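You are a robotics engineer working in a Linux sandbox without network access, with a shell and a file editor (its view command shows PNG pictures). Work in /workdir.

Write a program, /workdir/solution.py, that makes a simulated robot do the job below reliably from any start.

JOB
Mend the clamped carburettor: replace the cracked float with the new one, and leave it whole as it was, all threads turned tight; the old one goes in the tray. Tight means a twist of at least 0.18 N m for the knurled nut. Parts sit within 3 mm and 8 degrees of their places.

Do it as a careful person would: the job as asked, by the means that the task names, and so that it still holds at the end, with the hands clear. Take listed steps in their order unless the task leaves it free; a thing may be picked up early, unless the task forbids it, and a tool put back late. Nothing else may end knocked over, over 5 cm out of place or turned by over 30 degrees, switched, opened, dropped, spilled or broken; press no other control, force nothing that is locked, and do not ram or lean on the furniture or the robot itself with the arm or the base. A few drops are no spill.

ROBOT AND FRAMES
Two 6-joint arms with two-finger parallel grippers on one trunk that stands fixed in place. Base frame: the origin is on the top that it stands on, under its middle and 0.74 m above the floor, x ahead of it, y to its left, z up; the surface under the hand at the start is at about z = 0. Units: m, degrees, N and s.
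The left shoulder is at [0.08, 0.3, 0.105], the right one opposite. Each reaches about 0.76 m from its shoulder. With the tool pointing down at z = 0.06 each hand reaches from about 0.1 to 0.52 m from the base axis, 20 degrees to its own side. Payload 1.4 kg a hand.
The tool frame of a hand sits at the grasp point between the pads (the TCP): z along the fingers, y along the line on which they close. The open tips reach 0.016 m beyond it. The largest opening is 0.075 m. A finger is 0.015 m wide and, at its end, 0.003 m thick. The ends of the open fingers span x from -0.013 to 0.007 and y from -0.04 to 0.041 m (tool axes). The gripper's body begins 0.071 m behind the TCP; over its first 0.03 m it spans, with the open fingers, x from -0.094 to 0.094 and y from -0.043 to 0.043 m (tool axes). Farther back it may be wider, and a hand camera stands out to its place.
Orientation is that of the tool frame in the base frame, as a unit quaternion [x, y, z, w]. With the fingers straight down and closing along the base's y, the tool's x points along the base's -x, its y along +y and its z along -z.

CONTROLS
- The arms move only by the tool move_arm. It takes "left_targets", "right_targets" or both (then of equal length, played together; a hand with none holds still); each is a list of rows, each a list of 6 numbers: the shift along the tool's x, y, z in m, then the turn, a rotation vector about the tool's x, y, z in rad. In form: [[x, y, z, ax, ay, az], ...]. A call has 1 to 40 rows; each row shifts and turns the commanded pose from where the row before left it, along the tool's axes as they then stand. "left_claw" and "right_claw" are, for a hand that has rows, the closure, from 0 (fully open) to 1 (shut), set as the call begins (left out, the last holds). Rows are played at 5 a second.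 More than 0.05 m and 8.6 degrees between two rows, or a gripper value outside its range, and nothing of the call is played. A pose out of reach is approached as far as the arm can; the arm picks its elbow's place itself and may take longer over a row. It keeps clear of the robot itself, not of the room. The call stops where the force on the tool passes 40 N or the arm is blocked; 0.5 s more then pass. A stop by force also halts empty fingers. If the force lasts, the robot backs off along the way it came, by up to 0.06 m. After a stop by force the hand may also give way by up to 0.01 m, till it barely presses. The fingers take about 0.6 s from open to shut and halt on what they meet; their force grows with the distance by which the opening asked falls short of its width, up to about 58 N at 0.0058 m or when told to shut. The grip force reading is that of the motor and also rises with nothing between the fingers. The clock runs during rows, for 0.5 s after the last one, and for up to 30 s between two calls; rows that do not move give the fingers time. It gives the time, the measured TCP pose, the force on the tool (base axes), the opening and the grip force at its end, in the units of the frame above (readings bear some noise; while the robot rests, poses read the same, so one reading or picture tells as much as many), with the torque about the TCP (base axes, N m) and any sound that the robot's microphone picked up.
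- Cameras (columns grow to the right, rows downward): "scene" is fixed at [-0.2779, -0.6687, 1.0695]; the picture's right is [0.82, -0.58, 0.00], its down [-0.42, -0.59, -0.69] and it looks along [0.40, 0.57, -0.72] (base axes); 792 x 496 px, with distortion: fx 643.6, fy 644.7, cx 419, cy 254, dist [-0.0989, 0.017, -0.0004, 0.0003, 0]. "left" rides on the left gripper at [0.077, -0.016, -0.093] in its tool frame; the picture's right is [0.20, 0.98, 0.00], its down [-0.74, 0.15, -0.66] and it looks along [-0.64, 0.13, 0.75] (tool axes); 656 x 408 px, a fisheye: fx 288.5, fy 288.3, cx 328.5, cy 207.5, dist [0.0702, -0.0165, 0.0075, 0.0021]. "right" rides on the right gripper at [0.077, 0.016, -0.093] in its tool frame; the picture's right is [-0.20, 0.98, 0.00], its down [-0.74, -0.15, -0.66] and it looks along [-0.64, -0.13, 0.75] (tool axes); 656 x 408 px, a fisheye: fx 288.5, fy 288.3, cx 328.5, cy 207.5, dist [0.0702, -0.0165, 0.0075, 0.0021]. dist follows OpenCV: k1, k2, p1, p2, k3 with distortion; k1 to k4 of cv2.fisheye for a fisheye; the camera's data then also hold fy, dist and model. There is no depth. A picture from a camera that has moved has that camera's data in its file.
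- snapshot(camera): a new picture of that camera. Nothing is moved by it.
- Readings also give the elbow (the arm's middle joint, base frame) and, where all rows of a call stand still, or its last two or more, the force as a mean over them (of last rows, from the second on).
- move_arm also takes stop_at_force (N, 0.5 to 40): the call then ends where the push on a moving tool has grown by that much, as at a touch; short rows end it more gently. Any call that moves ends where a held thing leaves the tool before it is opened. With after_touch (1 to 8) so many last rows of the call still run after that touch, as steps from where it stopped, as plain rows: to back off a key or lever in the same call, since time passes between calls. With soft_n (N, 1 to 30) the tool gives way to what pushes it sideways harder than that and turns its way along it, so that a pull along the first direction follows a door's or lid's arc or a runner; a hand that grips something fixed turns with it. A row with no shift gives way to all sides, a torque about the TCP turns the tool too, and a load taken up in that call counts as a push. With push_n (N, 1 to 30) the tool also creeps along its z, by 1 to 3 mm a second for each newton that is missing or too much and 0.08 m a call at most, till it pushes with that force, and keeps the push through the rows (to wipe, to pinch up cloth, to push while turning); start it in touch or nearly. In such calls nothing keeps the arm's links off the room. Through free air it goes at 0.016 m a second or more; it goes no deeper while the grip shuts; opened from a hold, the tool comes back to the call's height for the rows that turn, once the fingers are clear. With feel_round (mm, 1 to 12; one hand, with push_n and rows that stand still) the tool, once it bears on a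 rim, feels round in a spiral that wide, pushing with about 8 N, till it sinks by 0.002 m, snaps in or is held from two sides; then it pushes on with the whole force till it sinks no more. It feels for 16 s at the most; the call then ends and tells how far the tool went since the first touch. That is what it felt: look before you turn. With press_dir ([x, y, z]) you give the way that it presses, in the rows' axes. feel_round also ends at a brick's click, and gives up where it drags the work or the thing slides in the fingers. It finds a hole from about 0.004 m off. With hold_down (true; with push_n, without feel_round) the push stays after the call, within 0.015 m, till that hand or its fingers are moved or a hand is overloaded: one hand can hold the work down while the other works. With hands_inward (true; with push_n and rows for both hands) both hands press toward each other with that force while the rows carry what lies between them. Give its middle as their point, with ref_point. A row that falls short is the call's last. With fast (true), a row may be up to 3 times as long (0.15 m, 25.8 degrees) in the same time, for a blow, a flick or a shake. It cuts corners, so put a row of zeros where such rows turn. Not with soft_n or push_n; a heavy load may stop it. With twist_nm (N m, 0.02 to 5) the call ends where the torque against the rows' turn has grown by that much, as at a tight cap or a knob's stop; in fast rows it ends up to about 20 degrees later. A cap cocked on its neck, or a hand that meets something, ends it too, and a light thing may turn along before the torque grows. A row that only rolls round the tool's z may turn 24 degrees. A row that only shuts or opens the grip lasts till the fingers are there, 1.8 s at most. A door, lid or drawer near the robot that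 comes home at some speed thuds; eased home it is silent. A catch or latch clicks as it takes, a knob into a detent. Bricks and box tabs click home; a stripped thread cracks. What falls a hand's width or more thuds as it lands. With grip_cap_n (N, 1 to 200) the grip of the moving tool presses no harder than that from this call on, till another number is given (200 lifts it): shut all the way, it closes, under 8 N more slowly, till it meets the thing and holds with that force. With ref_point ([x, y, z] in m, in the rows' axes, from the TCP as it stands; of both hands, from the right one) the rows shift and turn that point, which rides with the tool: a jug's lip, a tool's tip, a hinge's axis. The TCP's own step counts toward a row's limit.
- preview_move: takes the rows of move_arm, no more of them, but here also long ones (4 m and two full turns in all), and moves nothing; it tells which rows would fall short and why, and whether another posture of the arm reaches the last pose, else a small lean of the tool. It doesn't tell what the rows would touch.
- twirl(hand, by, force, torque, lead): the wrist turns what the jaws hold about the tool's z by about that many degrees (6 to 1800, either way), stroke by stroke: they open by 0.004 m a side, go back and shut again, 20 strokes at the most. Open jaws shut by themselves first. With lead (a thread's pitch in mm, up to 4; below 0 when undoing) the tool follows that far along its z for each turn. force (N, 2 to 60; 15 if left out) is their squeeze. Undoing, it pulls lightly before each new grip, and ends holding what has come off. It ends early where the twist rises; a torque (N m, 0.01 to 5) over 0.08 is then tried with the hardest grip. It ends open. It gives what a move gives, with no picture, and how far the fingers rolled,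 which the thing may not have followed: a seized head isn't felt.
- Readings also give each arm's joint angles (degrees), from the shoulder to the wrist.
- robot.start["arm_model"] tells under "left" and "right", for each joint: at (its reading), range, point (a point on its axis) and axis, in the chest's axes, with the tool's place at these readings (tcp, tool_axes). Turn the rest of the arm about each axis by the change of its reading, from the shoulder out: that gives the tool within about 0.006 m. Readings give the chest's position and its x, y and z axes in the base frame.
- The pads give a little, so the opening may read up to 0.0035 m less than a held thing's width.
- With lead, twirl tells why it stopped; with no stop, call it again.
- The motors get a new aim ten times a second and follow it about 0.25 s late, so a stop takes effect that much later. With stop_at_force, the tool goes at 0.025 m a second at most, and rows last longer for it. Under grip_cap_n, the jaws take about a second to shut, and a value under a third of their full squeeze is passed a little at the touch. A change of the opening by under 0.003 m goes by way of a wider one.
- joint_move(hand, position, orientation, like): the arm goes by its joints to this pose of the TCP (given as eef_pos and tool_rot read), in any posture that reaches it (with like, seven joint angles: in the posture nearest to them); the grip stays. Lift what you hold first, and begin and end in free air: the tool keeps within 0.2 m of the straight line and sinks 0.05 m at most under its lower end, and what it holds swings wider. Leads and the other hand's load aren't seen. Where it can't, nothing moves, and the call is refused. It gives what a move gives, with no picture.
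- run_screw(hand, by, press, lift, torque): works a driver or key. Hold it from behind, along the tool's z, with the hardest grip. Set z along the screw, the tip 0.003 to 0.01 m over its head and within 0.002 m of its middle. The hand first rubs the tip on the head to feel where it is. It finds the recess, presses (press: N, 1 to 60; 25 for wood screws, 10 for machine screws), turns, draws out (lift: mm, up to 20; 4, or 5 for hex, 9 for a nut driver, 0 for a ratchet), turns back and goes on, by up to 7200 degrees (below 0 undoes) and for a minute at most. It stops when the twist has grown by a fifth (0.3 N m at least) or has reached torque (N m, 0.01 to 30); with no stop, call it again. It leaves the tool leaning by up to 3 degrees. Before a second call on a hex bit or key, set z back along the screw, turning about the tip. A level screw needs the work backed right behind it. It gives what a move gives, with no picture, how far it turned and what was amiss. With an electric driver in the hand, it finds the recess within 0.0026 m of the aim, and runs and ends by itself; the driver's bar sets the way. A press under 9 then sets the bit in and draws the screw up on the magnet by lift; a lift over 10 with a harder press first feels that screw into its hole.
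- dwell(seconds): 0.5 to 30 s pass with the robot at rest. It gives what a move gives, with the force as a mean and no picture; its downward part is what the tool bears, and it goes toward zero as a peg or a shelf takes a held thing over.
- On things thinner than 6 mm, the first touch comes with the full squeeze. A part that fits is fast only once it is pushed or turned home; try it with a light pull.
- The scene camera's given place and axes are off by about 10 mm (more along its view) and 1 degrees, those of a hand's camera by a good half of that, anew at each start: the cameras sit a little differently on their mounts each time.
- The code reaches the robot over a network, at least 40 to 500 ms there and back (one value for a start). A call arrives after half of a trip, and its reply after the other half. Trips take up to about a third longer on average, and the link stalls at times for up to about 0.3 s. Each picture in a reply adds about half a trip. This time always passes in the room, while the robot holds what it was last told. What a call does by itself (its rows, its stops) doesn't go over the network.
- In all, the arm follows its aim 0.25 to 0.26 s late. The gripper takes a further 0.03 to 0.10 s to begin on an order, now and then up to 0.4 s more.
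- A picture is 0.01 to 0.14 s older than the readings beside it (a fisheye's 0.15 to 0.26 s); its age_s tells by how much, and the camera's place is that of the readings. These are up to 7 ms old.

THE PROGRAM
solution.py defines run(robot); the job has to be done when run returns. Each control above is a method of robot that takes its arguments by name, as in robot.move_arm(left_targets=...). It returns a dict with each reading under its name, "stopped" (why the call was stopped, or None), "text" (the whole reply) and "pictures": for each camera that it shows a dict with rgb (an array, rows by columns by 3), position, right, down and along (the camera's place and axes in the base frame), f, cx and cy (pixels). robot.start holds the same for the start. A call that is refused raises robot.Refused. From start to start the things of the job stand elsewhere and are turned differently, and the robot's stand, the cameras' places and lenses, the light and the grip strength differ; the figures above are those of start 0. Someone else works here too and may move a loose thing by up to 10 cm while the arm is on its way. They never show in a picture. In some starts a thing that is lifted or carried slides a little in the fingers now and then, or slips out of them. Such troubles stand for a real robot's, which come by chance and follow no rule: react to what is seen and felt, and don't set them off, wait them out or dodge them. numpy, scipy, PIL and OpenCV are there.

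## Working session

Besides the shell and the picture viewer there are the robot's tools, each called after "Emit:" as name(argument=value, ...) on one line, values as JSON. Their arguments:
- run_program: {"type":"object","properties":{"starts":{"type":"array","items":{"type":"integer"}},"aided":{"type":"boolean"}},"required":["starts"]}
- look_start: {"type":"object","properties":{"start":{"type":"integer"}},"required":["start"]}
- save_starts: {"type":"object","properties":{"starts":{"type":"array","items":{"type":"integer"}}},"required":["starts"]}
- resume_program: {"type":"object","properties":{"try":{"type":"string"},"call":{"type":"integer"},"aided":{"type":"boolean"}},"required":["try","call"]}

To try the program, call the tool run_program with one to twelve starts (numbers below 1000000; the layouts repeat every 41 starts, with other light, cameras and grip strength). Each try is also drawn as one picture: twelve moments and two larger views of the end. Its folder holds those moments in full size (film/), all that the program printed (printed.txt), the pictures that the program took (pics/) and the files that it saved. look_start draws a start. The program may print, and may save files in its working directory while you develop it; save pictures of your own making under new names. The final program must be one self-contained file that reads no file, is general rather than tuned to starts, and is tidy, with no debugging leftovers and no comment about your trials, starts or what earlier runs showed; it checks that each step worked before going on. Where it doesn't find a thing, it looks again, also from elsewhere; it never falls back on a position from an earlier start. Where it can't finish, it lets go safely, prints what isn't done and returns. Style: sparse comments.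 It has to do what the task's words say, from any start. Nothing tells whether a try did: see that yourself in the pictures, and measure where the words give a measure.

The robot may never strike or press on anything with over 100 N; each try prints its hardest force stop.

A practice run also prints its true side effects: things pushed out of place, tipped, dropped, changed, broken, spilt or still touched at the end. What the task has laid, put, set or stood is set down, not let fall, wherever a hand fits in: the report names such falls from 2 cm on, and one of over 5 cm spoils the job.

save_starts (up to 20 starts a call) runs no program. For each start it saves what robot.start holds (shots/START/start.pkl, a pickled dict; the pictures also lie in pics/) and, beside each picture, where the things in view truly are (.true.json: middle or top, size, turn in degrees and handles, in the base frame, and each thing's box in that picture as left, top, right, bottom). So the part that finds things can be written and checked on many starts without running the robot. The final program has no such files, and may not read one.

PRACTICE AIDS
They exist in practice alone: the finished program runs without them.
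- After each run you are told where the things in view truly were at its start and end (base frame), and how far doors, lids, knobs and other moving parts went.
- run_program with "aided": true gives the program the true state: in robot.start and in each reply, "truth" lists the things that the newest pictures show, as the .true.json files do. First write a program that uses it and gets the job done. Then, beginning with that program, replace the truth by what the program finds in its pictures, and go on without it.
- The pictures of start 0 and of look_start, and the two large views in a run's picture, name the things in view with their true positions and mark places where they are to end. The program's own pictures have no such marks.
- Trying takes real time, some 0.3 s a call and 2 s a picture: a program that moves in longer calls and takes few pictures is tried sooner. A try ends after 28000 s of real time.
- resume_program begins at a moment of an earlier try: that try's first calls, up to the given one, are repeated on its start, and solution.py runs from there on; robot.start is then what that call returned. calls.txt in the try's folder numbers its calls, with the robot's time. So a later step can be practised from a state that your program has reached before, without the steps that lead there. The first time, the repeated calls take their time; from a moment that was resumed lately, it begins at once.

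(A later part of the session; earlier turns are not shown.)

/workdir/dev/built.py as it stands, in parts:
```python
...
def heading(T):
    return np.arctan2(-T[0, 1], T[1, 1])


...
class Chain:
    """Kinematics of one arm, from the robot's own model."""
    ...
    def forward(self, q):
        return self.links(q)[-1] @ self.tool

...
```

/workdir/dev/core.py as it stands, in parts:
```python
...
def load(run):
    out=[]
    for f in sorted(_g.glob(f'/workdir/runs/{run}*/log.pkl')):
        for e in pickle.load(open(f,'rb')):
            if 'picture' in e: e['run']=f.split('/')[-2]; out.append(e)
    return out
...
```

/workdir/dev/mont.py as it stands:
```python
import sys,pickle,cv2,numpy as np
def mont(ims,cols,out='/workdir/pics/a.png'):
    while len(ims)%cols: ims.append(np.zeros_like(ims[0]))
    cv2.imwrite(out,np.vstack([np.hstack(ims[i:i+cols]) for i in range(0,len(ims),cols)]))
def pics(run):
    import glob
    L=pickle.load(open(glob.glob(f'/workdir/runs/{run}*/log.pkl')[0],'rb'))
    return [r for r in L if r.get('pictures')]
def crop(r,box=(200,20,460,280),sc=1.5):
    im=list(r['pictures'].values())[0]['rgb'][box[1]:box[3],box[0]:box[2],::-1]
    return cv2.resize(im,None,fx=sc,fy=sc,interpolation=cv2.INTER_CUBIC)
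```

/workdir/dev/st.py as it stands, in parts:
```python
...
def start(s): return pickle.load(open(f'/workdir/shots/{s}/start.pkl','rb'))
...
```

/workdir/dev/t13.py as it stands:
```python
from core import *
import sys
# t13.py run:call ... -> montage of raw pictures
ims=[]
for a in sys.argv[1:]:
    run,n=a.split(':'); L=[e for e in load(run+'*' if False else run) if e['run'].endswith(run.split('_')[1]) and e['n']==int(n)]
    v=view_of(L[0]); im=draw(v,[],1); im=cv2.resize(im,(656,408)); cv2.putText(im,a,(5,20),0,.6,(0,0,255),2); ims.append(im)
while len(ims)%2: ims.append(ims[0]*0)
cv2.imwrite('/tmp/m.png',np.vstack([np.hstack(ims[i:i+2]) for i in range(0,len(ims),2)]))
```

Emit:
run_program(starts=[41,42,43,44,45,46], aided=true)

```text
start 41: the program ran to its end; ended at 383 s after 136 calls; force stops 0; side effects: none; picture: runs/023_start41/film.png
truly, at the start (base frame, m): clamped carburettor middle [0.172, 0.03, 0.053], turned -94.0 degrees; new float middle [0.234, 0.359, 0.011], turned -141.0 degrees; float cup middle [0.172, 0.03, 0.083], turned -94.0 degrees; knurled nut middle [0.172, 0.03, 0.107], turned -94.0 degrees; scrap top [0.216, -0.15, 0.004], turned -100.0 degrees; idle screw middle [0.483, -0.252, 0.079], turned to 180.0 degrees (shut 0.0, open 540.0); choke knob middle [0.448, -0.218, 0.054], slid to 0.0 (shut 0.0, open 0.013); carburettor leaflet middle [0.417, 0.315, 0.133], turned -83.0 degrees; throttle lever middle [0.47, -0.243, 0.047], turned to -0.0 degrees (shut 0.0, open 75.0); stripped carburettor middle [0.493, -0.208, 0.046], turned -70.0 degrees; oily cotton waste middle [0.367, -0.134, 0.016]; float pin middle [0.553, -0.324, 0.001], turned -37.0 degrees; jet needle middle [0.57, -0.289, 0.001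], turned -44.0 degrees; big screwdriver middle [0.307, -0.361, 0.013], turned 33.0 degrees; fallen leaf middle [0.484, -0.452, 0.001], turned -120.0 degrees; float bowl middle [0.572, -0.396, 0.02], turned -48.0 degrees
truly, at the end (base frame, m): clamped carburettor middle [0.172, 0.03, 0.053], turned -94.0 degrees; new float middle [0.234, 0.359, 0.011], turned -141.0 degrees; float cup middle [0.251, 0.158, 0.017], turned -66.0 degrees; cracked float middle [0.173, 0.029, 0.077], turned -94.0 degrees; scrap top [0.216, -0.15, 0.004], turned -100.0 degrees; tray middle [0.216, -0.15, 0.012], turned -100.0 degrees; carburettor leaflet middle [0.417, 0.315, 0.133], turned -83.0 degrees; oily cotton waste middle [0.367, -0.134, 0.016]; big screwdriver middle [0.307, -0.361, 0.013], turned 33.0 degrees; fallen leaf middle [0.02, 0.73, 0.002], turned 153.0 degrees; choke knob middle [0.448, -0.218, 0.054], slid to 0.0 (shut 0.0, open 0.013); throttle lever middle [0.47, -0.243, 0.047], turned to -0.0 degrees (shut 0.0, open 75.0)
truly, parts that move: idle screw turns from 0 (shut) to 540 (open) degrees: 180 at the start, 180 to 180 on the way, 180 at the end; choke knob slides from 0 (shut) to 13 (open) mm: 0 at the start, 0 to 0 on the way, 0 at the end; throttle lever turns from 0 (shut) to 75 (open) degrees: -0 at the start, -0 to -0 on the way, -0 at the end
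[64] Trying again: the nut slipped from the fingers.
[89] Trying again: the cup slipped from the fingers.
[136] GAVE UP the cup is nowhere to be seen
real 397.3091003894806 robot 382.9

start 42: the program ran to its end; ended at 542 s after 235 calls; force stops 0; side effects: none; picture: runs/023_start42/film.png
truly, at the start (base frame, m): clamped carburettor middle [0.203, 0.025, 0.053], turned -147.0 degrees; new float middle [0.173, 0.235, 0.011], turned -52.0 degrees; float cup middle [0.203, 0.025, 0.083], turned -147.0 degrees; knurled nut middle [0.203, 0.025, 0.107], turned -147.0 degrees; choke knob middle [0.448, -0.318, 0.054], slid to 0.0 (shut 0.0, open 0.013); pilot jet middle [0.495, -0.315, 0.083], turned -70.0 degrees; idle screw middle [0.483, -0.352, 0.079], turned to 180.0 degrees (shut 0.0, open 540.0); throttle lever middle [0.47, -0.343, 0.047], turned to -0.0 degrees (shut 0.0, open 75.0); oily cotton waste middle [0.367, -0.234, 0.016]; carburettor leaflet middle [0.398, 0.216, 0.133], turned -91.0 degrees; stripped carburettor middle [0.493, -0.308, 0.046], turned -70.0 degrees; bowl screw middle [0.51, -0.189, 0.003], turned 72.0 degrees; bowl screw middle [0.56, -0.237, 0.003], turned 9.0 degrees; tray middle [0.224, -0.238, 0.012], turned -115.0 degrees; plunger nut middle [0.528, -0.164, 0.006], turned -125.0 degrees; pebble middle [0.212, 0.447, 0.002], turned -40.0 degrees
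truly, at the end (base frame, m): clamped carburettor middle [0.203, 0.025, 0.053], turned -147.0 degrees; float cup middle [0.203, 0.026, 0.083], turned 127.0 degrees; knurled nut middle [0.203, 0.025, 0.107], turned 26.0 degrees; cracked float middle [0.226, -0.245, 0.015], turned 104.0 degrees; scrap top [0.225, -0.241, 0.004], turned -115.0 degrees; sweet wrapper middle [0.233, 0.459, 0.0], its own corners [[0.211, 0.456, 0.0], [0.249, 0.445, 0.0], [0.255, 0.462, 0.0], [0.216, 0.474, 0.0]], 100% lying open; big screwdriver middle [0.307, -0.461, 0.013], turned 33.0 degrees; tray middle [0.225, -0.241, 0.012], turned -115.0 degrees; carburettor leaflet middle [0.398, 0.216, 0.133], turned -91.0 degrees; oily cotton waste middle [0.367, -0.234, 0.016]; fallen leaf middle [0.02, 0.63, 0.002], turned 153.0 degrees; choke knob middle [0.448, -0.318, 0.054], slid to 0.0 (shut 0.0, open 0.013); throttle lever middle [0.47, -0.343, 0.047], turned to -0.0 degrees (shut 0.0, open 75.0); idle screw middle [0.483, -0.352, 0.079], turned to 180.0 degrees (shut 0.0, open 540.0); pilot jet middle [0.495, -0.315, 0.083], turned -70.0 degrees; stripped carburettor middle [0.493, -0.308, 0.046], turned -70.0 degrees
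truly, parts that move: choke knob slides from 0 (shut) to 13 (open) mm: 0 at the start, 0 to 0 on the way, 0 at the end; idle screw turns from 0 (shut) to 540 (open) degrees: 180 at the start, 180 to 180 on the way, 180 at the end; throttle lever turns from 0 (shut) to 75 (open) degrees: -0 at the start, -0 to -0 on the way, -0 at the end
[95] Trying again: the new float slipped from the fingers.
[124] Trying again: the cup slipped from the fingers.
[157] Trying again: the nut slipped from the fingers.
[232] The nut took a twist of 0.38 N m.
[235] FINISHED
real 555.2077958583832 robot 541.4

start 43: the program ran to its end; ended at 428 s after 144 calls; force stops 0; side effects: none; picture: runs/023_start43/film.png
truly, at the start (base frame, m): clamped carburettor middle [0.151, 0.01, 0.053], turned -87.0 degrees; new float middle [0.38, -0.062, 0.011], turned 155.0 degrees; float cup middle [0.151, 0.01, 0.083], turned -87.0 degrees; knurled nut middle [0.151, 0.01, 0.107], turned -87.0 degrees; scrap top [0.23, -0.157, 0.004], turned -107.0 degrees; choke knob middle [0.448, -0.268, 0.054], slid to 0.0 (shut 0.0, open 0.013); idle screw middle [0.483, -0.302, 0.079], turned to 180.0 degrees (shut 0.0, open 540.0); throttle lever middle [0.47, -0.293, 0.047], turned to -0.0 degrees (shut 0.0, open 75.0); pilot jet middle [0.495, -0.265, 0.083], turned -70.0 degrees; carburettor leaflet middle [0.428, 0.267, 0.133], turned -91.0 degrees; stripped carburettor middle [0.493, -0.258, 0.046], turned -70.0 degrees; oily cotton waste middle [0.367, -0.184, 0.016]; jet needle middle [0.57, -0.339, 0.001], turned -44.0 degrees; bowl screw middle [0.51, -0.139, 0.003], turned 72.0 degrees; big screwdriver middle [0.307, -0.411, 0.013], turned 33.0 degrees; twin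 float middle [0.554, -0.151, 0.009], turned -67.0 degrees
truly, at the end (base frame, m): clamped carburettor middle [0.151, 0.01, 0.053], turned -88.0 degrees; new float middle [0.38, -0.062, 0.011], turned 155.0 degrees; float cup middle [0.151, 0.01, 0.083], turned -93.0 degrees; knurled nut middle [0.159, 0.017, 0.111], turned 99.0 degrees; scrap top [0.23, -0.157, 0.004], turned -107.0 degrees; oily cotton waste middle [0.367, -0.184, 0.016]; tray middle [0.23, -0.157, 0.012], turned -107.0 degrees; pebble middle [0.212, 0.497, 0.002], turned -40.0 degrees; sweet wrapper middle [0.233, 0.509, 0.0], its own corners [[0.211, 0.506, 0.0], [0.249, 0.495, 0.0], [0.255, 0.512, 0.0], [0.216, 0.524, 0.0]], 100% lying open; choke knob middle [0.448, -0.268, 0.054], slid to 0.0 (shut 0.0, open 0.013); pilot jet middle [0.495, -0.265, 0.083], turned -70.0 degrees; stripped carburettor middle [0.493, -0.258, 0.046], turned -70.0 degrees; plunger nut middle [0.528, -0.114, 0.006], turned -125.0 degrees; throttle lever middle [0.47, -0.293, 0.047], turned to -0.0 degrees (shut 0.0, open 75.0); idle screw middle [0.483, -0.302, 0.079], turned to 180.0 degrees (shut 0.0, open 540.0); carburettor leaflet middle [0.428, 0.267, 0.133], turned -91.0 degrees
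truly, parts that move: choke knob slides from 0 (shut) to 13 (open) mm: 0 at the start, 0 to 0 on the way, 0 at the end; idle screw turns from 0 (shut) to 540 (open) degrees: 180 at the start, 180 to 180 on the way, 180 at the end; throttle lever turns from 0 (shut) to 75 (open) degrees: -0 at the start, -0 to -0 on the way, -0 at the end
[53] Trying again: the nut slipped from the fingers.
[62] Trying again: the nut was not where it had been.
[70] Trying again: the nut was not where it had been.
[77] Trying again: the nut was not where it had been.
[84] Trying again: the nut was not where it had been.
[89] Trying again: the nut has been moved.
[95] Trying again: the nut was not where it had been.
[102] Trying again: the nut was not where it had been.
[109] Trying again: the nut was not where it had been.
[116] Trying again: the nut was not where it had been.
[123] Trying again: the nut was not where it had been.
[130] Trying again: the nut was not where it had been.
[137] Trying again: the nut was not where it had been.
[144] Trying again: the nut was not where it had been.
[144] GAVE UP too many tries went wrong
real 422.43178367614746 robot 428.1

start 44: the program ran to its end; ended at 621 s after 252 calls; force stops 0; side effects: none; picture: runs/023_start44/film.png
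truly, at the start (base frame, m): clamped carburettor middle [0.168, 0.059, 0.053], turned -112.0 degrees; new float middle [0.173, 0.198, 0.011], turned 138.0 degrees; float cup middle [0.168, 0.059, 0.083], turned -112.0 degrees; knurled nut middle [0.168, 0.059, 0.107], turned -112.0 degrees; idle screw middle [0.483, -0.252, 0.079], turned to 180.0 degrees (shut 0.0, open 540.0); choke knob middle [0.448, -0.218, 0.054], slid to 0.0 (shut 0.0, open 0.013); throttle lever middle [0.47, -0.243, 0.047], turned to -0.0 degrees (shut 0.0, open 75.0); carburettor leaflet middle [0.409, 0.324, 0.133], turned -105.0 degrees; stripped carburettor middle [0.493, -0.208, 0.046], turned -70.0 degrees; oily cotton waste middle [0.367, -0.134, 0.016]; float pin middle [0.553, -0.324, 0.001], turned -37.0 degrees; jet needle middle [0.57, -0.289, 0.001], turned -44.0 degrees; big screwdriver middle [0.307, -0.361, 0.013], turned 33.0 degrees; fallen leaf middle [0.484, -0.452, 0.001], turned -120.0 degrees; float bowl middle [0.572, -0.396, 0.02], turned -48.0 degrees; pebble middle [0.212, 0.547, 0.002], turned -40.0 degrees
truly, at the end (base frame, m): clamped carburettor middle [0.168, 0.059, 0.053], turned -112.0 degrees; float cup middle [0.167, 0.06, 0.083], turned -120.0 degrees; knurled nut middle [0.168, 0.059, 0.107], turned 94.0 degrees; cracked float middle [0.182, -0.138, 0.015], turned 138.0 degrees; big screwdriver middle [0.307, -0.361, 0.013], turned 33.0 degrees; pebble middle [0.212, 0.547, 0.002], turned -40.0 degrees; sweet wrapper middle [0.233, 0.559, 0.0], its own corners [[0.211, 0.556, 0.0], [0.249, 0.545, 0.0], [0.255, 0.562, 0.0], [0.216, 0.574, 0.0]], 100% lying open; carburettor leaflet middle [0.409, 0.324, 0.133], turned -105.0 degrees; tray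 middle [0.184, -0.139, 0.012], turned -104.0 degrees; choke knob middle [0.448, -0.218, 0.054], slid to 0.0 (shut 0.0, open 0.013); idle screw middle [0.483, -0.252, 0.079], turned to 180.0 degrees (shut 0.0, open 540.0); throttle lever middle [0.47, -0.243, 0.047], turned to -0.0 degrees (shut 0.0, open 75.0); oily cotton waste middle [0.367, -0.134, 0.016]; pilot jet middle [0.495, -0.215, 0.083], turned -70.0 degrees; stripped carburettor middle [0.493, -0.208, 0.046], turned -70.0 degrees; float pin middle [0.553, -0.324, 0.001], turned -37.0 degrees
truly, parts that move: idle screw turns from 0 (shut) to 540 (open) degrees: 180 at the start, 180 to 180 on the way, 180 at the end; choke knob slides from 0 (shut) to 13 (open) mm: 0 at the start, 0 to 0 on the way, 0 at the end; throttle lever turns from 0 (shut) to 75 (open) degrees: -0 at the start, -0 to -0 on the way, -0 at the end
[55] Trying again: the nut slipped from the fingers.
[72] Trying again: the nut slipped from the fingers.
[88] Trying again: the nut slipped from the fingers.
[101] Trying again: the nut slipped from the fingers.
[249] The nut took a twist of 0.35 N m.
[252] FINISHED
real 607.9378304481506 robot 621.4

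start 45: the program ran to its end; ended at 494 s after 174 calls; force stops 0; side effects: none; picture: runs/023_start45/film.png
truly, at the start (base frame, m): clamped carburettor middle [0.091, 0.12, 0.053], turned -102.0 degrees; new float middle [0.22, 0.251, 0.011], turned -149.0 degrees; float cup middle [0.091, 0.12, 0.083], turned -102.0 degrees; knurled nut middle [0.091, 0.12, 0.107], turned -102.0 degrees; scrap top [0.229, -0.063, 0.004], turned -80.0 degrees; idle screw middle [0.483, -0.252, 0.079], turned to 180.0 degrees (shut 0.0, open 540.0); choke knob middle [0.448, -0.218, 0.054], slid to 0.0 (shut 0.0, open 0.013); throttle lever middle [0.47, -0.243, 0.047], turned to -0.0 degrees (shut 0.0, open 75.0); carburettor leaflet middle [0.413, 0.358, 0.133], turned -74.0 degrees; stripped carburettor middle [0.493, -0.208, 0.046], turned -70.0 degrees; oily cotton waste middle [0.367, -0.134, 0.016]; float pin middle [0.553, -0.324, 0.001], turned -37.0 degrees; jet needle middle [0.57, -0.289, 0.001], turned -44.0 degrees; big screwdriver middle [0.307, -0.361, 0.013], turned 33.0 degrees; fallen leaf middle [0.484, -0.452, 0.001], turned -120.0 degrees; float bowl middle [0.572, -0.396, 0.02], turned -48.0 degrees
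truly, at the end (base frame, m): clamped carburettor middle [0.091, 0.12, 0.053], turned -102.0 degrees; new float middle [0.22, 0.251, 0.011], turned -149.0 degrees; float cup middle [0.095, 0.117, 0.091], turned -60.0 degrees; knurled nut middle [0.237, 0.148, 0.008], turned 25.0 degrees; cracked float middle [0.092, 0.121, 0.077], turned -99.0 degrees; scrap top [0.229, -0.063, 0.004], turned -80.0 degrees; sweet wrapper middle [0.233, 0.559, 0.0], its own corners [[0.211, 0.556, 0.0], [0.249, 0.545, 0.0], [0.255, 0.562, 0.0], [0.216, 0.574, 0.0]], 100% lying open; tray middle [0.229, -0.063, 0.012], turned -80.0 degrees; carburettor leaflet middle [0.413, 0.358, 0.133], turned -74.0 degrees; oily cotton waste middle [0.367, -0.134, 0.016]; big screwdriver middle [0.307, -0.361, 0.013], turned 33.0 degrees; fallen leaf middle [0.02, 0.73, 0.002], turned 153.0 degrees; choke knob middle [0.448, -0.218, 0.054], slid to 0.0 (shut 0.0, open 0.013)
truly, parts that move: idle screw turns from 0 (shut) to 540 (open) degrees: 180 at the start, 180 to 180 on the way, 180 at the end; choke knob slides from 0 (shut) to 13 (open) mm: 0 at the start, 0 to 0 on the way, 0 at the end; throttle lever turns from 0 (shut) to 75 (open) degrees: -0 at the start, -0 to -0 on the way, -0 at the end
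[65] Trying again: the cup slipped from the fingers.
[94] Trying again: the cup was not where it had been.
[121] Trying again: the cup was not where it had been.
[132] Trying again: the cup was not where it had been.
[174] GAVE UP the cup is nowhere to be seen
real 548.4792819023132 robot 494.0

start 46: the program ran to its end; ended at 615 s after 243 calls; force stops 0; side effects: big screwdriver was pushed out of place; picture: runs/023_start46/film.png
truly, at the start (base frame, m): clamped carburettor middle [0.129, -0.035, 0.053], turned -86.0 degrees; new float middle [0.243, 0.088, 0.011], turned -123.0 degrees; float cup middle [0.129, -0.035, 0.083], turned -86.0 degrees; knurled nut middle [0.129, -0.035, 0.107], turned -86.0 degrees; scrap top [0.214, -0.211, 0.004], turned -70.0 degrees; oily cotton waste middle [0.367, -0.284, 0.016]; choke knob middle [0.448, -0.368, 0.054], slid to 0.0 (shut 0.0, open 0.013); carburettor leaflet middle [0.417, 0.214, 0.133], turned -96.0 degrees; stripped carburettor middle [0.493, -0.358, 0.046], turned -70.0 degrees; throttle lever middle [0.47, -0.393, 0.047], turned to -0.0 degrees (shut 0.0, open 75.0); idle screw middle [0.483, -0.402, 0.079], turned to 180.0 degrees (shut 0.0, open 540.0); bowl screw middle [0.51, -0.239, 0.003], turned 72.0 degrees; sweet wrapper middle [0.233, 0.409, 0.0], its own corners [[0.211, 0.406, 0.0], [0.249, 0.395, 0.0], [0.255, 0.412, 0.0], [0.216, 0.424, 0.0]], 100% lying open; pebble middle [0.212, 0.397, 0.002], turned -40.0 degrees; twin float middle [0.554, -0.251, 0.009], turned -67.0 degrees; bowl screw middle [0.56, -0.287, 0.003], turned 9.0 degrees
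truly, at the end (base frame, m): clamped carburettor middle [0.128, -0.035, 0.053], turned -86.0 degrees; new float middle [0.243, 0.088, 0.011], turned -123.0 degrees; float cup middle [0.129, -0.035, 0.083], turned -88.0 degrees; knurled nut middle [0.209, -0.423, 0.008], turned 65.0 degrees; scrap top [0.214, -0.211, 0.004], turned -70.0 degrees; big screwdriver middle [0.173, -0.413, 0.013], turned -40.0 degrees; pebble middle [0.212, 0.397, 0.002], turned -40.0 degrees; sweet wrapper middle [0.233, 0.409, 0.0], its own corners [[0.211, 0.406, 0.0], [0.249, 0.395, 0.0], [0.255, 0.412, 0.0], [0.216, 0.424, 0.0]], 100% lying open; oily cotton waste middle [0.367, -0.284, 0.016]; tray middle [0.214, -0.211, 0.012], turned -70.0 degrees; choke knob middle [0.448, -0.368, 0.054], slid to 0.0 (shut 0.0, open 0.013); throttle lever middle [0.47, -0.393, 0.047], turned to -0.0 degrees (shut 0.0, open 75.0); idle screw middle [0.483, -0.402, 0.079], turned to 180.0 degrees (shut 0.0, open 540.0); fallen leaf middle [0.02, 0.58, 0.002], turned 153.0 degrees; pilot jet middle [0.495, -0.365, 0.083], turned -70.0 degrees; stripped carburettor middle [0.493, -0.358, 0.046], turned -70.0 degrees
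truly, parts that move: choke knob slides from 0 (shut) to 13 (open) mm: 0 at the start, 0 to 0 on the way, 0 at the end; throttle lever turns from 0 (shut) to 75 (open) degrees: -0 at the start, -0 to -0 on the way, -0 at the end; idle screw turns from 0 (shut) to 540 (open) degrees: 180 at the start, 180 to 180 on the way, 180 at the end
[58] Trying again: the nut slipped from the fingers.
[85] Trying again: the nut slipped from the fingers.
[92] Trying again: the nut has been moved.
[122] Trying again: the nut was not where it had been.
[128] Trying again: the nut was not where it had been.
[140] Trying again: the nut slipped from the fingers.
[180] Trying again: the fingers missed the nut.
[189] Trying again: the fingers missed the nut.
[198] Trying again: the fingers missed the nut.
[207] Trying again: the fingers missed the nut.
[216] Trying again: the fingers missed the nut.
[225] Trying again: the fingers missed the nut.
[234] Trying again: the fingers missed the nut.
[243] Trying again: the fingers missed the nut.
[243] GAVE UP too many tries went wrong
real 603.8979160785675 robot 614.7
```

```bash
cd /workdir; for s in 41 43 45 46; do echo == $s; grep -E '>>>|INJECT|plan|truth|REPLY|gauge|hole|grasp|shut|park' runs/023_start$s/dbg.txt | awk '/INJECT/{f=1} f' | sed 's/new\[[^]]*\] //; s/tray\[[^]]*\]//' | head -38 | cut -c1-170; done
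```

```text
== 41
[64 169] #### INJECT nut [244.1 160.4  85.7] carb [166.37  27.69] width 0.0
[64 169] >>> Trying again: the nut slipped from the fingers.
[69 176]   truth float[173, 30, 66] knurl[243, 152, 0] 
[69 176] hole 0.881 0.947
[69 176] plan nut -39.624 0.0 [-0.  0.  1.]
[71 181]   truth float[173, 30, 66] knurl[243, 152, 0] 
[71 181] hole 0.73 0.87
[73 186] grasp nut miss [ 0.57 -0.7   0.73] [0.4 0.  0.9]
[74 189] shut nut 0.025
[74 189] park nut [0.24 0.16] -37.871 pitch 0.042
[76 192]   truth float[173, 30, 66] knurl[248, 159, 129] 
[81 204]   truth float[173, 30, 66] knurl[244, 162, 0] 
[81 204] gauge cup 0.763 139 [0.02 0.03 0.07] 0.763
[83 209] grasp cup miss [ 0.38  0.38 -0.12] [ 0.  -1.3  0.5]
[84 212] shut cup 0.05
[86 215]   truth float[174, 28, 118] knurl[244, 162, 0] crack[173, 29, 66] 
[86 215] park cup [0.24 0.26] -12.505 pitch -0.666
[88 219] REPLY move_arm None {'heard': 'thud'} widths 0.062 0.075
[89 224] #### INJECT cup [252.4 226.4 151.4] carb [166.37  27.69] width 0.0
[89 224] >>> Trying again: the cup slipped from the fingers.
[94 230]   truth float[251, 158, 0] knurl[244, 162, 0] crack[173, 29, 66] 
[98 242]   truth float[251, 158, 0] crack[173, 29, 66] 
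[100 247]   truth float[251, 158, 0] crack[173, 29, 66] 
[102 253]   truth float[251, 158, 0] crack[173, 29, 66] 
[104 259]   truth float[251, 158, 0] crack[173, 29, 66] 
[106 265]   truth float[251, 158, 0] crack[173, 29, 66] 
[109 276]   truth float[251, 158, 0] crack[173, 29, 66] 
[111 282]   truth float[251, 158, 0] crack[173, 29, 66] 
[113 289]   truth float[251, 158, 0] crack[173, 29, 66] 
[116 301]   truth float[251, 158, 0] crack[173, 29, 66] 
[118 307]   truth float[251, 158, 0] knurl[244, 162, 0] crack[173, 29, 66] 
[120 314]   truth float[251, 158, 0] crack[173, 29, 66] 
[123 325]   truth float[251, 158, 0] crack[173, 29, 66]
[125 331]   truth float[251, 158, 0] crack[173, 29, 66] 
[127 338]   truth float[251, 158, 0] crack[173, 29, 66] 
[130 350]   truth float[251, 158, 0] crack[173, 29, 66] 
[132 361]   truth float[251, 158, 0] crack[173, 29, 66] 
[135 374]   truth float[251, 158, 0] crack[173, 29, 66] 
== 43
== 45
[65 164] #### INJECT cup [167.3 162.4 149.7] carb [113.55 130.29] width 0.0
[65 164] >>> Trying again: the cup slipped from the fingers.
[70 169]   truth float[95, 117, 64]T21 knurl[237, 148, 0] crack[92, 121, 66] 
[74 181]   truth float[95, 117, 64]T21 knurl[237, 148, 0] crack[92, 121, 66] 
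[76 187]   truth float[95, 117, 64]T21 knurl[237, 148, 0] 
[78 193]   truth float[95, 117, 64]T21 knurl[237, 148, 0] crack[92, 121, 66] 
[80 198]   truth float[95, 117, 64]T21 knurl[237, 148, 0] crack[92, 121, 66] 
[83 209]   truth float[95, 117, 64]T21 knurl[237, 148, 0] crack[92, 121, 66] 
[85 214]   truth float[95, 117, 64]T21 knurl[237, 148, 0] crack[92, 121, 66] 
[87 219]   truth float[95, 117, 64]T21 knurl[237, 148, 0] crack[92, 121, 66] 
[90 230]   truth float[95, 117, 64]T21 knurl[237, 148, 0] 
[92 237]   truth float[95, 117, 64]T21 knurl[237, 148, 0] 
[94 242]   truth float[95, 117, 64]T21 knurl[237, 148, 0] crack[92, 121, 66] 
[94 242] >>> Trying again: the cup was not where it had been.
[96 247]   truth float[95, 117, 64]T21 knurl[237, 148, 0] 
[100 260]   truth float[95, 117, 64]T21 knurl[237, 148, 0] crack[92, 121, 66] 
[103 270]   truth float[95, 117, 64]T21 knurl[237, 148, 0] crack[92, 121, 66] 
[105 276]   truth float[95, 117, 64]T21 knurl[237, 148, 0] crack[92, 121, 66] 
[107 280]   truth float[95, 117, 64]T21 knurl[237, 148, 0] crack[92, 121, 66] 
[110 291]   truth float[95, 117, 64]T21 knurl[237, 148, 0] crack[92, 121, 66] 
[112 296]   truth float[95, 117, 64]T21 knurl[237, 148, 0] crack[92, 121, 66] 
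[114 302]   truth float[95, 117, 64]T21 knurl[237, 148, 0] crack[92, 121, 66] 
[117 313]   truth float[95, 117, 64]T21 knurl[237, 148, 0] 
[119 319]   truth float[95, 117, 64]T21 knurl[237, 148, 0] 
[121 324]   truth float[95, 117, 64]T21 knurl[237, 148, 0] crack[92, 121, 66] 
[121 324] >>> Trying again: the cup was not where it had been.
[123 329]   truth float[95, 117, 64]T21 knurl[237, 148, 0] 
[127 342]   truth float[95, 117, 64]T21 knurl[237, 148, 0] 
[130 353]   truth float[95, 117, 64]T21 knurl[237, 148, 0] 
[132 358]   truth float[95, 117, 64]T21 knurl[237, 148, 0] crack[92, 121, 66] 
[132 358] >>> Trying again: the cup was not where it had been.
[134 363]   truth float[95, 117, 64]T21 knurl[237, 148, 0] 
[138 371]   truth float[95, 117, 64]T21 knurl[237, 148, 0] 
[140 375]   truth float[95, 117, 64]T21 knurl[237, 148, 0] 
[142 380]   truth float[95, 117, 64]T21 knurl[237, 148, 0] crack[92, 121, 66] 
[144 386]   truth float[95, 117, 64]T21 knurl[237, 148, 0] crack[92, 121, 66] 
[147 396]   truth float[95, 117, 64]T21 knurl[237, 148, 0] crack[92, 121, 66] 
[149 402]   truth float[95, 117, 64]T21 knurl[237, 148, 0] crack[92, 121, 66] 
== 46
[58 167] #### INJECT nut [285.5 -77.5  74.9] carb [131.23 -40.28] width 0.0
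[58 167] >>> Trying again: the nut slipped from the fingers.
[63 175]   truth float[129, -35, 66] knurl[297, -93, 0]T180 
[63 175] hole 0.177 0.941
[63 175] plan nut 40.715 20.0 [ 0.  0. -1.]
[65 180]   truth float[129, -35, 66] knurl[297, -93, 0]T180 
[65 180] hole 0.284 0.686
[67 185] grasp nut miss [-1.3  -0.48 -1.15] [ 0.  -0.6  0.4]
[68 187] shut nut 0.025
[68 187] park nut [ 0.2  -0.42] 49.399 pitch -159.899
[70 193]   truth float[129, -35, 66] knurl[202, -423, 130]T161 
[77 212]   truth float[129, -35, 66] knurl[208, -422, 0]T180 
[77 212] hole 0.116 0.945
[77 212] plan nut 18.623 -38.0 [ 0. -0. -1.]
[79 219]   truth float[129, -35, 66] knurl[208, -422, 0]T180 
[79 219] hole 0.097 0.985
[81 224] grasp nut miss [ 0.59 -0.18  0.59] [ 0.8 -0.7  0.2]
[82 226] shut nut 0.025
[82 226] park nut [ 0.2  -0.42] 49.399 pitch 142.416
[84 232] REPLY move_arm None {'heard': 'thud'} widths 0.075 0.037
[85 234] #### INJECT nut [ 204.6 -424.   152.6] carb [131.23 -40.28] width 0.0
[85 234] >>> Trying again: the nut slipped from the fingers.
[90 240]   truth float[129, -35, 66] knurl[430, -539, 0]T180 
[90 240] hole 1.343 0.45
[90 240] plan nut -114.979 0.0 [0.42 0.91 0.  ]
[92 247]   truth float[129, -35, 66] knurl[430, -539, 0]T180 
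[92 247] >>> Trying again: the nut has been moved.
[94 253]   truth float[129, -35, 66] knurl[430, -539, 0]T180 
[98 261]   truth float[129, -35, 66] knurl[430, -539, 0]T180 
[101 268]   truth float[129, -35, 66] knurl[430, -539, 0]T180 
[103 273]   truth float[129, -35, 66] knurl[430, -539, 0]T180 
[105 277]   truth float[129, -35, 66] knurl[430, -539, 0]T180 
[108 288]   truth float[129, -35, 66] knurl[430, -539, 0]T180 
[110 293]   truth float[129, -35, 66] knurl[430, -539, 0]T180 
[112 299]   truth float[129, -35, 66] knurl[430, -539, 0]T180 
[115 309]   truth float[129, -35, 66] knurl[430, -539, 0]T180 
[117 313]   truth float[129, -35, 66] knurl[430, -539, 0]T180 
[119 318]   truth float[129, -35, 66] knurl[430, -539, 0]T180 
```

```bash
cd /workdir; for s in 43 44; do echo == $s; grep -E '>>>|INJECT|plan|truth|REPLY|gauge|hole|grasp|shut|park|pull|grip' runs/023_start$s/dbg.txt | awk '/pull/{f=1} f' | sed 's/new\[[^]]*\] //; s/tray\[[^]]*\]//' | head -24 | cut -c1-170; done; grep -E '>>>|INJECT|plan|truth|REPLY|hole|grasp|shut|park|near' runs/023_start46/dbg.txt | sed -n '44,90p' | sed 's/new\[[^]]*\] //; s/tray\[[^]]*\]//; s/float\[[^]]*\]//' | cut -c1-170
```

```text
== 43
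[42 121] pull 0.48 [ -2.5   2.8 -10.9]
[44 126] shut nut 0.025
[46 131] pull 0.201 [-2.   2.1 -9.2]
[48 136] shut nut 0.025
[50 141] pull 9.285 [-0.8  0.2 -0.5]
[52 143]   truth float[151, 10, 66] knurl[150, 11, 127] 
[52 143] grip nut [0.95 0.95 0.45 0.39] [-1.41 -0.11 14.41] [ 1.41 -0.11 -1.64  0.01  2.    0.  ]
[52 143] park nut [0.2  0.16] -45.02 pitch 0.114
[53 145] REPLY move_arm stopped in row 8 (left hand): the held thing left the tool; the commanded pose is now the measured one {} widths 0.0 0.075
[53 145] >>> Trying again: the nut slipped from the fingers.
[58 152]   truth float[151, 10, 66] knurl[159, 17, 98]T20 
[62 162]   truth float[151, 10, 66] knurl[159, 17, 98]T20 
[62 162] hole 0.928 0.872
[62 162] >>> Trying again: the nut was not where it had been.
[64 170]   truth float[151, 10, 66] knurl[159, 17, 98]T20 
[66 176]   truth float[151, 10, 66] knurl[159, 17, 98]T20 
[70 185]   truth float[151, 10, 66] knurl[159, 17, 98]T20 
[70 185] hole 0.995 0.129
[70 185] >>> Trying again: the nut was not where it had been.
[73 196]   truth float[151, 10, 66] knurl[159, 17, 98]T20 
[77 209]   truth float[151, 10, 66] knurl[159, 17, 98]T20 
[77 209] hole 1.029 0.139
[77 209] >>> Trying again: the nut was not where it had been.
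[80 220]   truth float[151, 10, 66] knurl[159, 17, 98]T20 
== 44
[40 111] pull 0.171 [-2.7  1.4 -9.9]
[42 116] shut nut 0.026
[44 121] pull 0.479 [-2.6  1.  -9.8]
[46 127] shut nut 0.025
[48 132] pull 9.694 [-0.8  0.2 -0.9]
[50 134]   truth float[168, 59, 66] knurl[169, 57, 127]T2 
[50 134] grip nut [0.87 0.88 0.46 0.5 ] [-2.11  0.   15.7 ] [ 2.11  0.   -2.45  0.06  2.08 -0.  ]
[50 134] park nut [0.24 0.38] 23.909 pitch 0.119
[52 142]   truth float[168, 59, 66] knurl[245, 381, 134] 
[52 142] grip nut [1.   1.   0.37 0.4 ] [-2.08 -0.04 15.73] [ 0.76  0.15 -1.09 -0.11  2.43  0.  ]
[55 148] #### INJECT nut [241.5 377.9  27.1] carb [171.94  64.65] width 0.0
[55 148] >>> Trying again: the nut slipped from the fingers.
[60 155]   truth float[168, 59, 66] knurl[206, 405, 0]T180 
[60 155] hole 0.227 0.95
[60 155] plan nut 37.407 0.0 [ 0.  0. -1.]
[62 160]   truth float[168, 59, 66] knurl[206, 405, 0]T180 
[62 160] hole 0.548 0.861
[62 160] plan nut 36.249 -20.0 [-0.  0. -1.]
[64 164]   truth float[168, 59, 66] knurl[206, 405, 0]T180 
[64 164] hole 0.165 0.985
[66 168] grasp nut miss [-1.   -0.08  0.32] [-1.   0.7  0.2]
[67 171] shut nut 0.025
[67 171] park nut [0.16 0.44] -35.576 pitch 159.77
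[69 175]   truth float[168, 59, 66] knurl[163, 448, 126]T160 
[90 240]   truth  knurl[430, -539, 0]T180 
[90 240] hole 1.343 0.45
[90 240] plan nut -114.979 0.0 [0.42 0.91 0.  ]
[92 247]   truth  knurl[430, -539, 0]T180 
[92 247] >>> Trying again: the nut has been moved.
[94 253]   truth  knurl[430, -539, 0]T180 
[98 261]   truth  knurl[430, -539, 0]T180 
[101 268]   truth  knurl[430, -539, 0]T180 
[103 273]   truth  knurl[430, -539, 0]T180 
[105 277]   truth  knurl[430, -539, 0]T180 
[108 288]   truth  knurl[430, -539, 0]T180 
[110 293]   truth  knurl[430, -539, 0]T180 
[112 299]   truth  knurl[430, -539, 0]T180 
[115 309]   truth  knurl[430, -539, 0]T180 
[117 313]   truth  knurl[430, -539, 0]T180 
[119 318]   truth  knurl[430, -539, 0]T180 
[122 328]   truth  knurl[430, -539, 0]T180 
[122 328] hole 0.224 0.683
[122 328] >>> Trying again: the nut was not where it had been.
[124 333]   truth  knurl[430, -539, 0]T180
[128 341]   truth  knurl[430, -539, 0]T180
[128 341] hole 0.99 0.786
[128 341] >>> Trying again: the nut was not where it had been.
[130 345]   truth  knurl[430, -539, 0]T180
[130 345] hole 0.993 0.437
[130 345] plan nut 7.362 0.0 [-0.99 -0.13  0.  ]
[132 351]   truth  knurl[430, -539, 0]T180
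[132 351] hole 0.323 0.861
[133 354] near nut miss [ 0.89 -0.71  5.48]
[134 356] grasp nut miss [-0.18  0.48  1.31] [-0.5  0.3 -0.6]
[135 358] shut nut 0.025
[135 358] park nut [ 0.2  -0.42] 49.399 pitch -179.338
[137 363]   truth  knurl[230, -444, 134]T174 
[139 366] REPLY move_arm None {'heard': 'thud'} widths 0.075 0.037
[140 369] #### INJECT nut [ 215.7 -431.7  152.7] carb [131.23 -40.28] width 0.0
[140 369] >>> Trying again: the nut slipped from the fingers.
[145 375]   truth  knurl[219, -444, -3]T90 
[145 375] hole 0.941 0.197
[145 375] plan nut -0.962 0.0 [-1.    0.02 -0.01]
[147 381]   truth  knurl[219, -444, -3]T90 
[147 381] hole 0.56 0.485
[148 384] near nut miss [-0.83 -0.82 -0.44]
[149 386] grasp nut miss [-0.35  0.32  0.34] [ 0.5 -0.1 -0.7]
[150 388] shut nut 0.025
[150 388] park nut [ 0.2  -0.42] 49.399 pitch 89.467
[152 392]   truth  knurl[206, -424, 127]T91 
[159 410]   truth  knurl[209, -420, -3]T90 
```

```bash
cd /workdir; grep -E '>>>|INJECT|plan|truth|REPLY|hole|grasp|shut|park|near|lower' runs/023_start46/dbg.txt | awk '/^\[152/{f=1} f' | sed 's/new\[[^]]*\] //; s/tray\[[^]]*\]//; s/float\[[^]]*\]//' | head -48 | cut -c1-170; grep -E '>>>|INJECT|REPLY' runs/023_start44/dbg.txt | cut -c1-150; cd dev; python t13.py 023_start43:58 023_start45:70 023_start46:70 023_start46:152
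```

```text
[152 392]   truth  knurl[206, -424, 127]T91 
[154 401] lower -0.009 height -2.806 [-0.9  0.4  8.2]
[159 410]   truth  knurl[209, -420, -3]T90 
[159 410] hole 0.983 0.065
[159 410] plan nut 49.117 -38.0 [0.65 0.76 0.01]
[161 418]   truth  knurl[209, -420, -3]T90 
[161 418] hole 0.958 0.181
[162 421] near nut miss [ 1.35 -1.33 -0.07]
[163 423] grasp nut miss [1.55 1.61 4.18] [1.9 3.6 5.3]
[164 425] shut nut 0.025
[164 425] park nut [ 0.2  -0.42] 49.399 pitch 52.264
[166 431]   truth  knurl[204, -427, 131]T53 
[168 441] lower -0.009 height -4.252 [-2.7 -1.4  6.2]
[173 451]   truth  knurl[198, -441, 0] 
[173 451] hole 0.936 0.935
[173 451] plan nut -47.425 0.0 [0. 0. 1.]
[175 456]   truth  knurl[198, -441, 0] 
[175 456] hole 0.845 0.872
[176 459] near nut miss [ 0.66  0.09 -0.83]
[177 460] grasp nut miss [ 0.07 -0.19 -0.21] [-1.   0.3  0.4]
[178 466] shut nut 0.03
[180 469] >>> Trying again: the fingers missed the nut.
[182 472]   truth  knurl[198, -439, 0] 
[182 472] hole 0.987 0.945
[182 472] plan nut -47.379 0.0 [-0.  0.  1.]
[184 477]   truth  knurl[198, -439, 0] 
[184 477] hole 0.772 0.865
[185 479] near nut miss [ 1.22 -0.32  0.05]
[186 481] grasp nut miss [ 1.01 -0.22  0.16] [-0.6 -0.3 -0.2]
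[187 487] shut nut 0.03
[189 490] >>> Trying again: the fingers missed the nut.
[191 492]   truth  knurl[199, -437, 0] 
[191 492] hole 0.979 0.946
[191 492] plan nut -46.814 0.0 [-0.  0.  1.]
[193 497]   truth  knurl[199, -437, 0] 
[193 497] hole 0.795 0.867
[194 500] near nut miss [-0.75 -0.36 -1.25]
[195 502] grasp nut miss [1.26 0.08 1.28] [ 0.7 -0.1 -0.1]
[196 508] shut nut 0.03
[198 510] >>> Trying again: the fingers missed the nut.
[200 513]   truth  knurl[201, -435, 0] 
[200 513] hole 0.983 0.944
[200 513] plan nut -45.819 0.0 [-0.  0.  1.]
[202 518]   truth  knurl[201, -435, 0] 
[202 518] hole 0.774 0.863
[203 521] near nut miss [-0.11 -0.2  -2.69]
[204 523] grasp nut miss [ 1.05 -0.86  1.6 ] [-0.8 -0.3 -0.1]
[205 528] shut nut 0.03
[55 148] #### INJECT nut [241.5 377.9  27.1] carb [171.94  64.65] width 0.0
[55 148] >>> Trying again: the nut slipped from the fingers.
[70 180] REPLY move_arm stopped in row 17 (left hand): the held thing left the tool; the commanded pose is now the measured one {'heard': 'thud'} widt
[72 184] #### INJECT nut [164.1 425.1 110.2] carb [171.94  64.65] width 0.0
[72 184] >>> Trying again: the nut slipped from the fingers.
[88 222] #### INJECT nut [165.3 438.9  23.5] carb [171.94  64.65] width 0.0
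[88 222] >>> Trying again: the nut slipped from the fingers.
[101 253] REPLY move_arm stopped in row 8 (left hand): the held thing left the tool; the commanded pose is now the measured one {} widths 0.0 0.075
[101 253] >>> Trying again: the nut slipped from the fingers.
[231 585] REPLY move_arm stopped in row 3 (left hand): the torque grew by the amount asked; the commanded pose is now the measured one {} widths 0.025
[249 613] >>> The nut took a twist of 0.35 N m.
[252 621] >>> FINISHED
```

View /tmp/m.png

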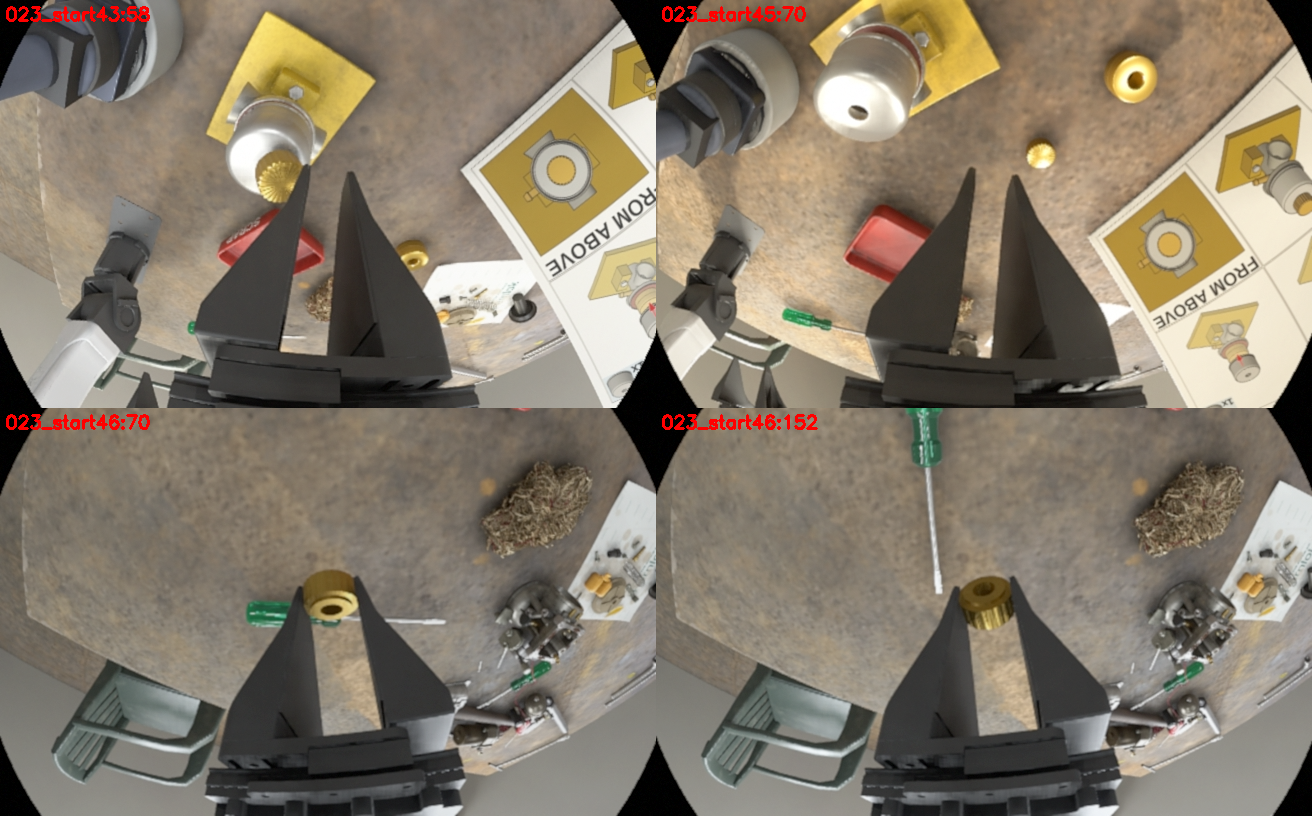

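```bash
cd /workdir/dev; python - <<'EOF'
from core import *
last=None
for e in load('023_start46'):
    t={x['name']:x for x in e['truth'] or []}.get('big screwdriver')
    if t:
        v=(*np.round(t['centre'],3),round(t['yaw']))
        if v!=last: print(e['n'],v,t['size'],'prev',lastn if last else None)
        last=v; lastn=e['n']
F=pickle.load(open('../runs/023_start46/follows.pkl','rb'))
st=pickle.load(open(_g.glob('/workdir/shots/*/start.pkl')[0],'rb')); C=Chain(st,'right')
for f in F:
    if 70<f['n']<94 and f['side']=='right':
        a=C.forward(f['Q'][-1]); print(f['n'],len(f['Q']),a[:3,3],a[:3,2],heading(a)/DEG,f['force'],'minz',min(C.forward(q)[2,3] for q in f['Q']))
EOF
grep -E '^\[(90|92) ' ../runs/023_start46/dbg.txt | awk '$3!="spot" || $NF>0.55' | cut -c1-170; python t13.py 023_start46:90 023_start46:92
```

```text
3 (np.float64(0.307), np.float64(-0.511), np.float64(0.013), 33) [0.236, 0.03, 0.026] prev None
90 (np.float64(0.31), np.float64(-0.541), np.float64(0.013), -10) [0.236, 0.03, 0.026] prev 79
137 (np.float64(0.151), np.float64(-0.384), np.float64(0.077), -45) [0.236, 0.03, 0.026] prev 132
145 (np.float64(0.158), np.float64(-0.429), np.float64(0.013), -52) [0.236, 0.03, 0.026] prev 137
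182 (np.float64(0.162), np.float64(-0.425), np.float64(0.013), -46) [0.236, 0.03, 0.026] prev 175
191 (np.float64(0.163), np.float64(-0.423), np.float64(0.013), -45) [0.236, 0.03, 0.026] prev 184
200 (np.float64(0.165), np.float64(-0.421), np.float64(0.013), -44) [0.236, 0.03, 0.026] prev 193
209 (np.float64(0.167), np.float64(-0.42), np.float64(0.013), -43) [0.236, 0.03, 0.026] prev 202
218 (np.float64(0.168), np.float64(-0.418), np.float64(0.013), -42) [0.236, 0.03, 0.026] prev 211
227 (np.float64(0.17), np.float64(-0.417), np.float64(0.013), -42) [0.236, 0.03, 0.026] prev 220
236 (np.float64(0.171), np.float64(-0.415), np.float64(0.013), -41) [0.236, 0.03, 0.026] prev 229
[90 240]   truth new[243, 88, 0] float[129, -35, 66] knurl[430, -539, 0]T180 tray[214, -211, 0]
[90 240] spot nut 0.76 [0.68] 41 [ 197.03 -528.21   -1.66] [-0.  0.  1.] 0.565
[90 240] spot nut 0.76 [0.7] 44 [ 193.6  -510.99   24.95] [-0.31  0.95  0.  ] 0.585
[90 240] spot nut 0.76 [0.75] 44 [ 193.4  -510.97   24.97] [-0.11  0.99  0.01] 0.63
[90 240] spot nut 0.76 [0.7] 40 [ 196.31 -526.36    8.02] [0.42 0.91 0.  ] 0.696
[90 240] spot nut 0.81 [0.68] 40 [ 195.78 -523.62   12.  ] [ 0.42  0.91 -0.  ] 0.641
[90 240] hole 1.343 0.45
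[90 240] plan nut -114.979 0.0 [0.42 0.91 0.  ]
[92 247]   truth new[243, 88, 0] float[129, -35, 66] knurl[430, -539, 0]T180 tray[214, -211, 0]
[92 247] spot nut 0.68 [0.57] 70 [ 200.41 -521.22    9.68] [0.31 0.95 0.  ] 0.571
[92 247] spot nut 0.68 [0.56] 68 [ 198.61 -519.75    9.2 ] [-0.99  0.12 -0.01] 0.559
[92 247] spot nut 0.68 [0.63] 75 [ 203.62 -512.38   23.67] [ 0.99 -0.15  0.02] 0.627
[92 247] spot nut 0.7 [0.61] 76 [ 203.88 -512.09   24.46] [ 0.99 -0.15  0.02] 0.605
[92 247] spot nut 0.7 [0.57] 67 [ 198.01 -520.38    7.48] [-0.99  0.12 -0.01] 0.567
[92 247] spot nut 0.7 [0.59] 66 [ 196.87 -525.84    0.25] [ 0.3   0.95 -0.  ] 0.591
[92 247] >>> Trying again: the nut has been moved.Traceback (most recent call last):
  File "<stdin>", line 10, in <module>
NameError: name '_g' is not defined
```

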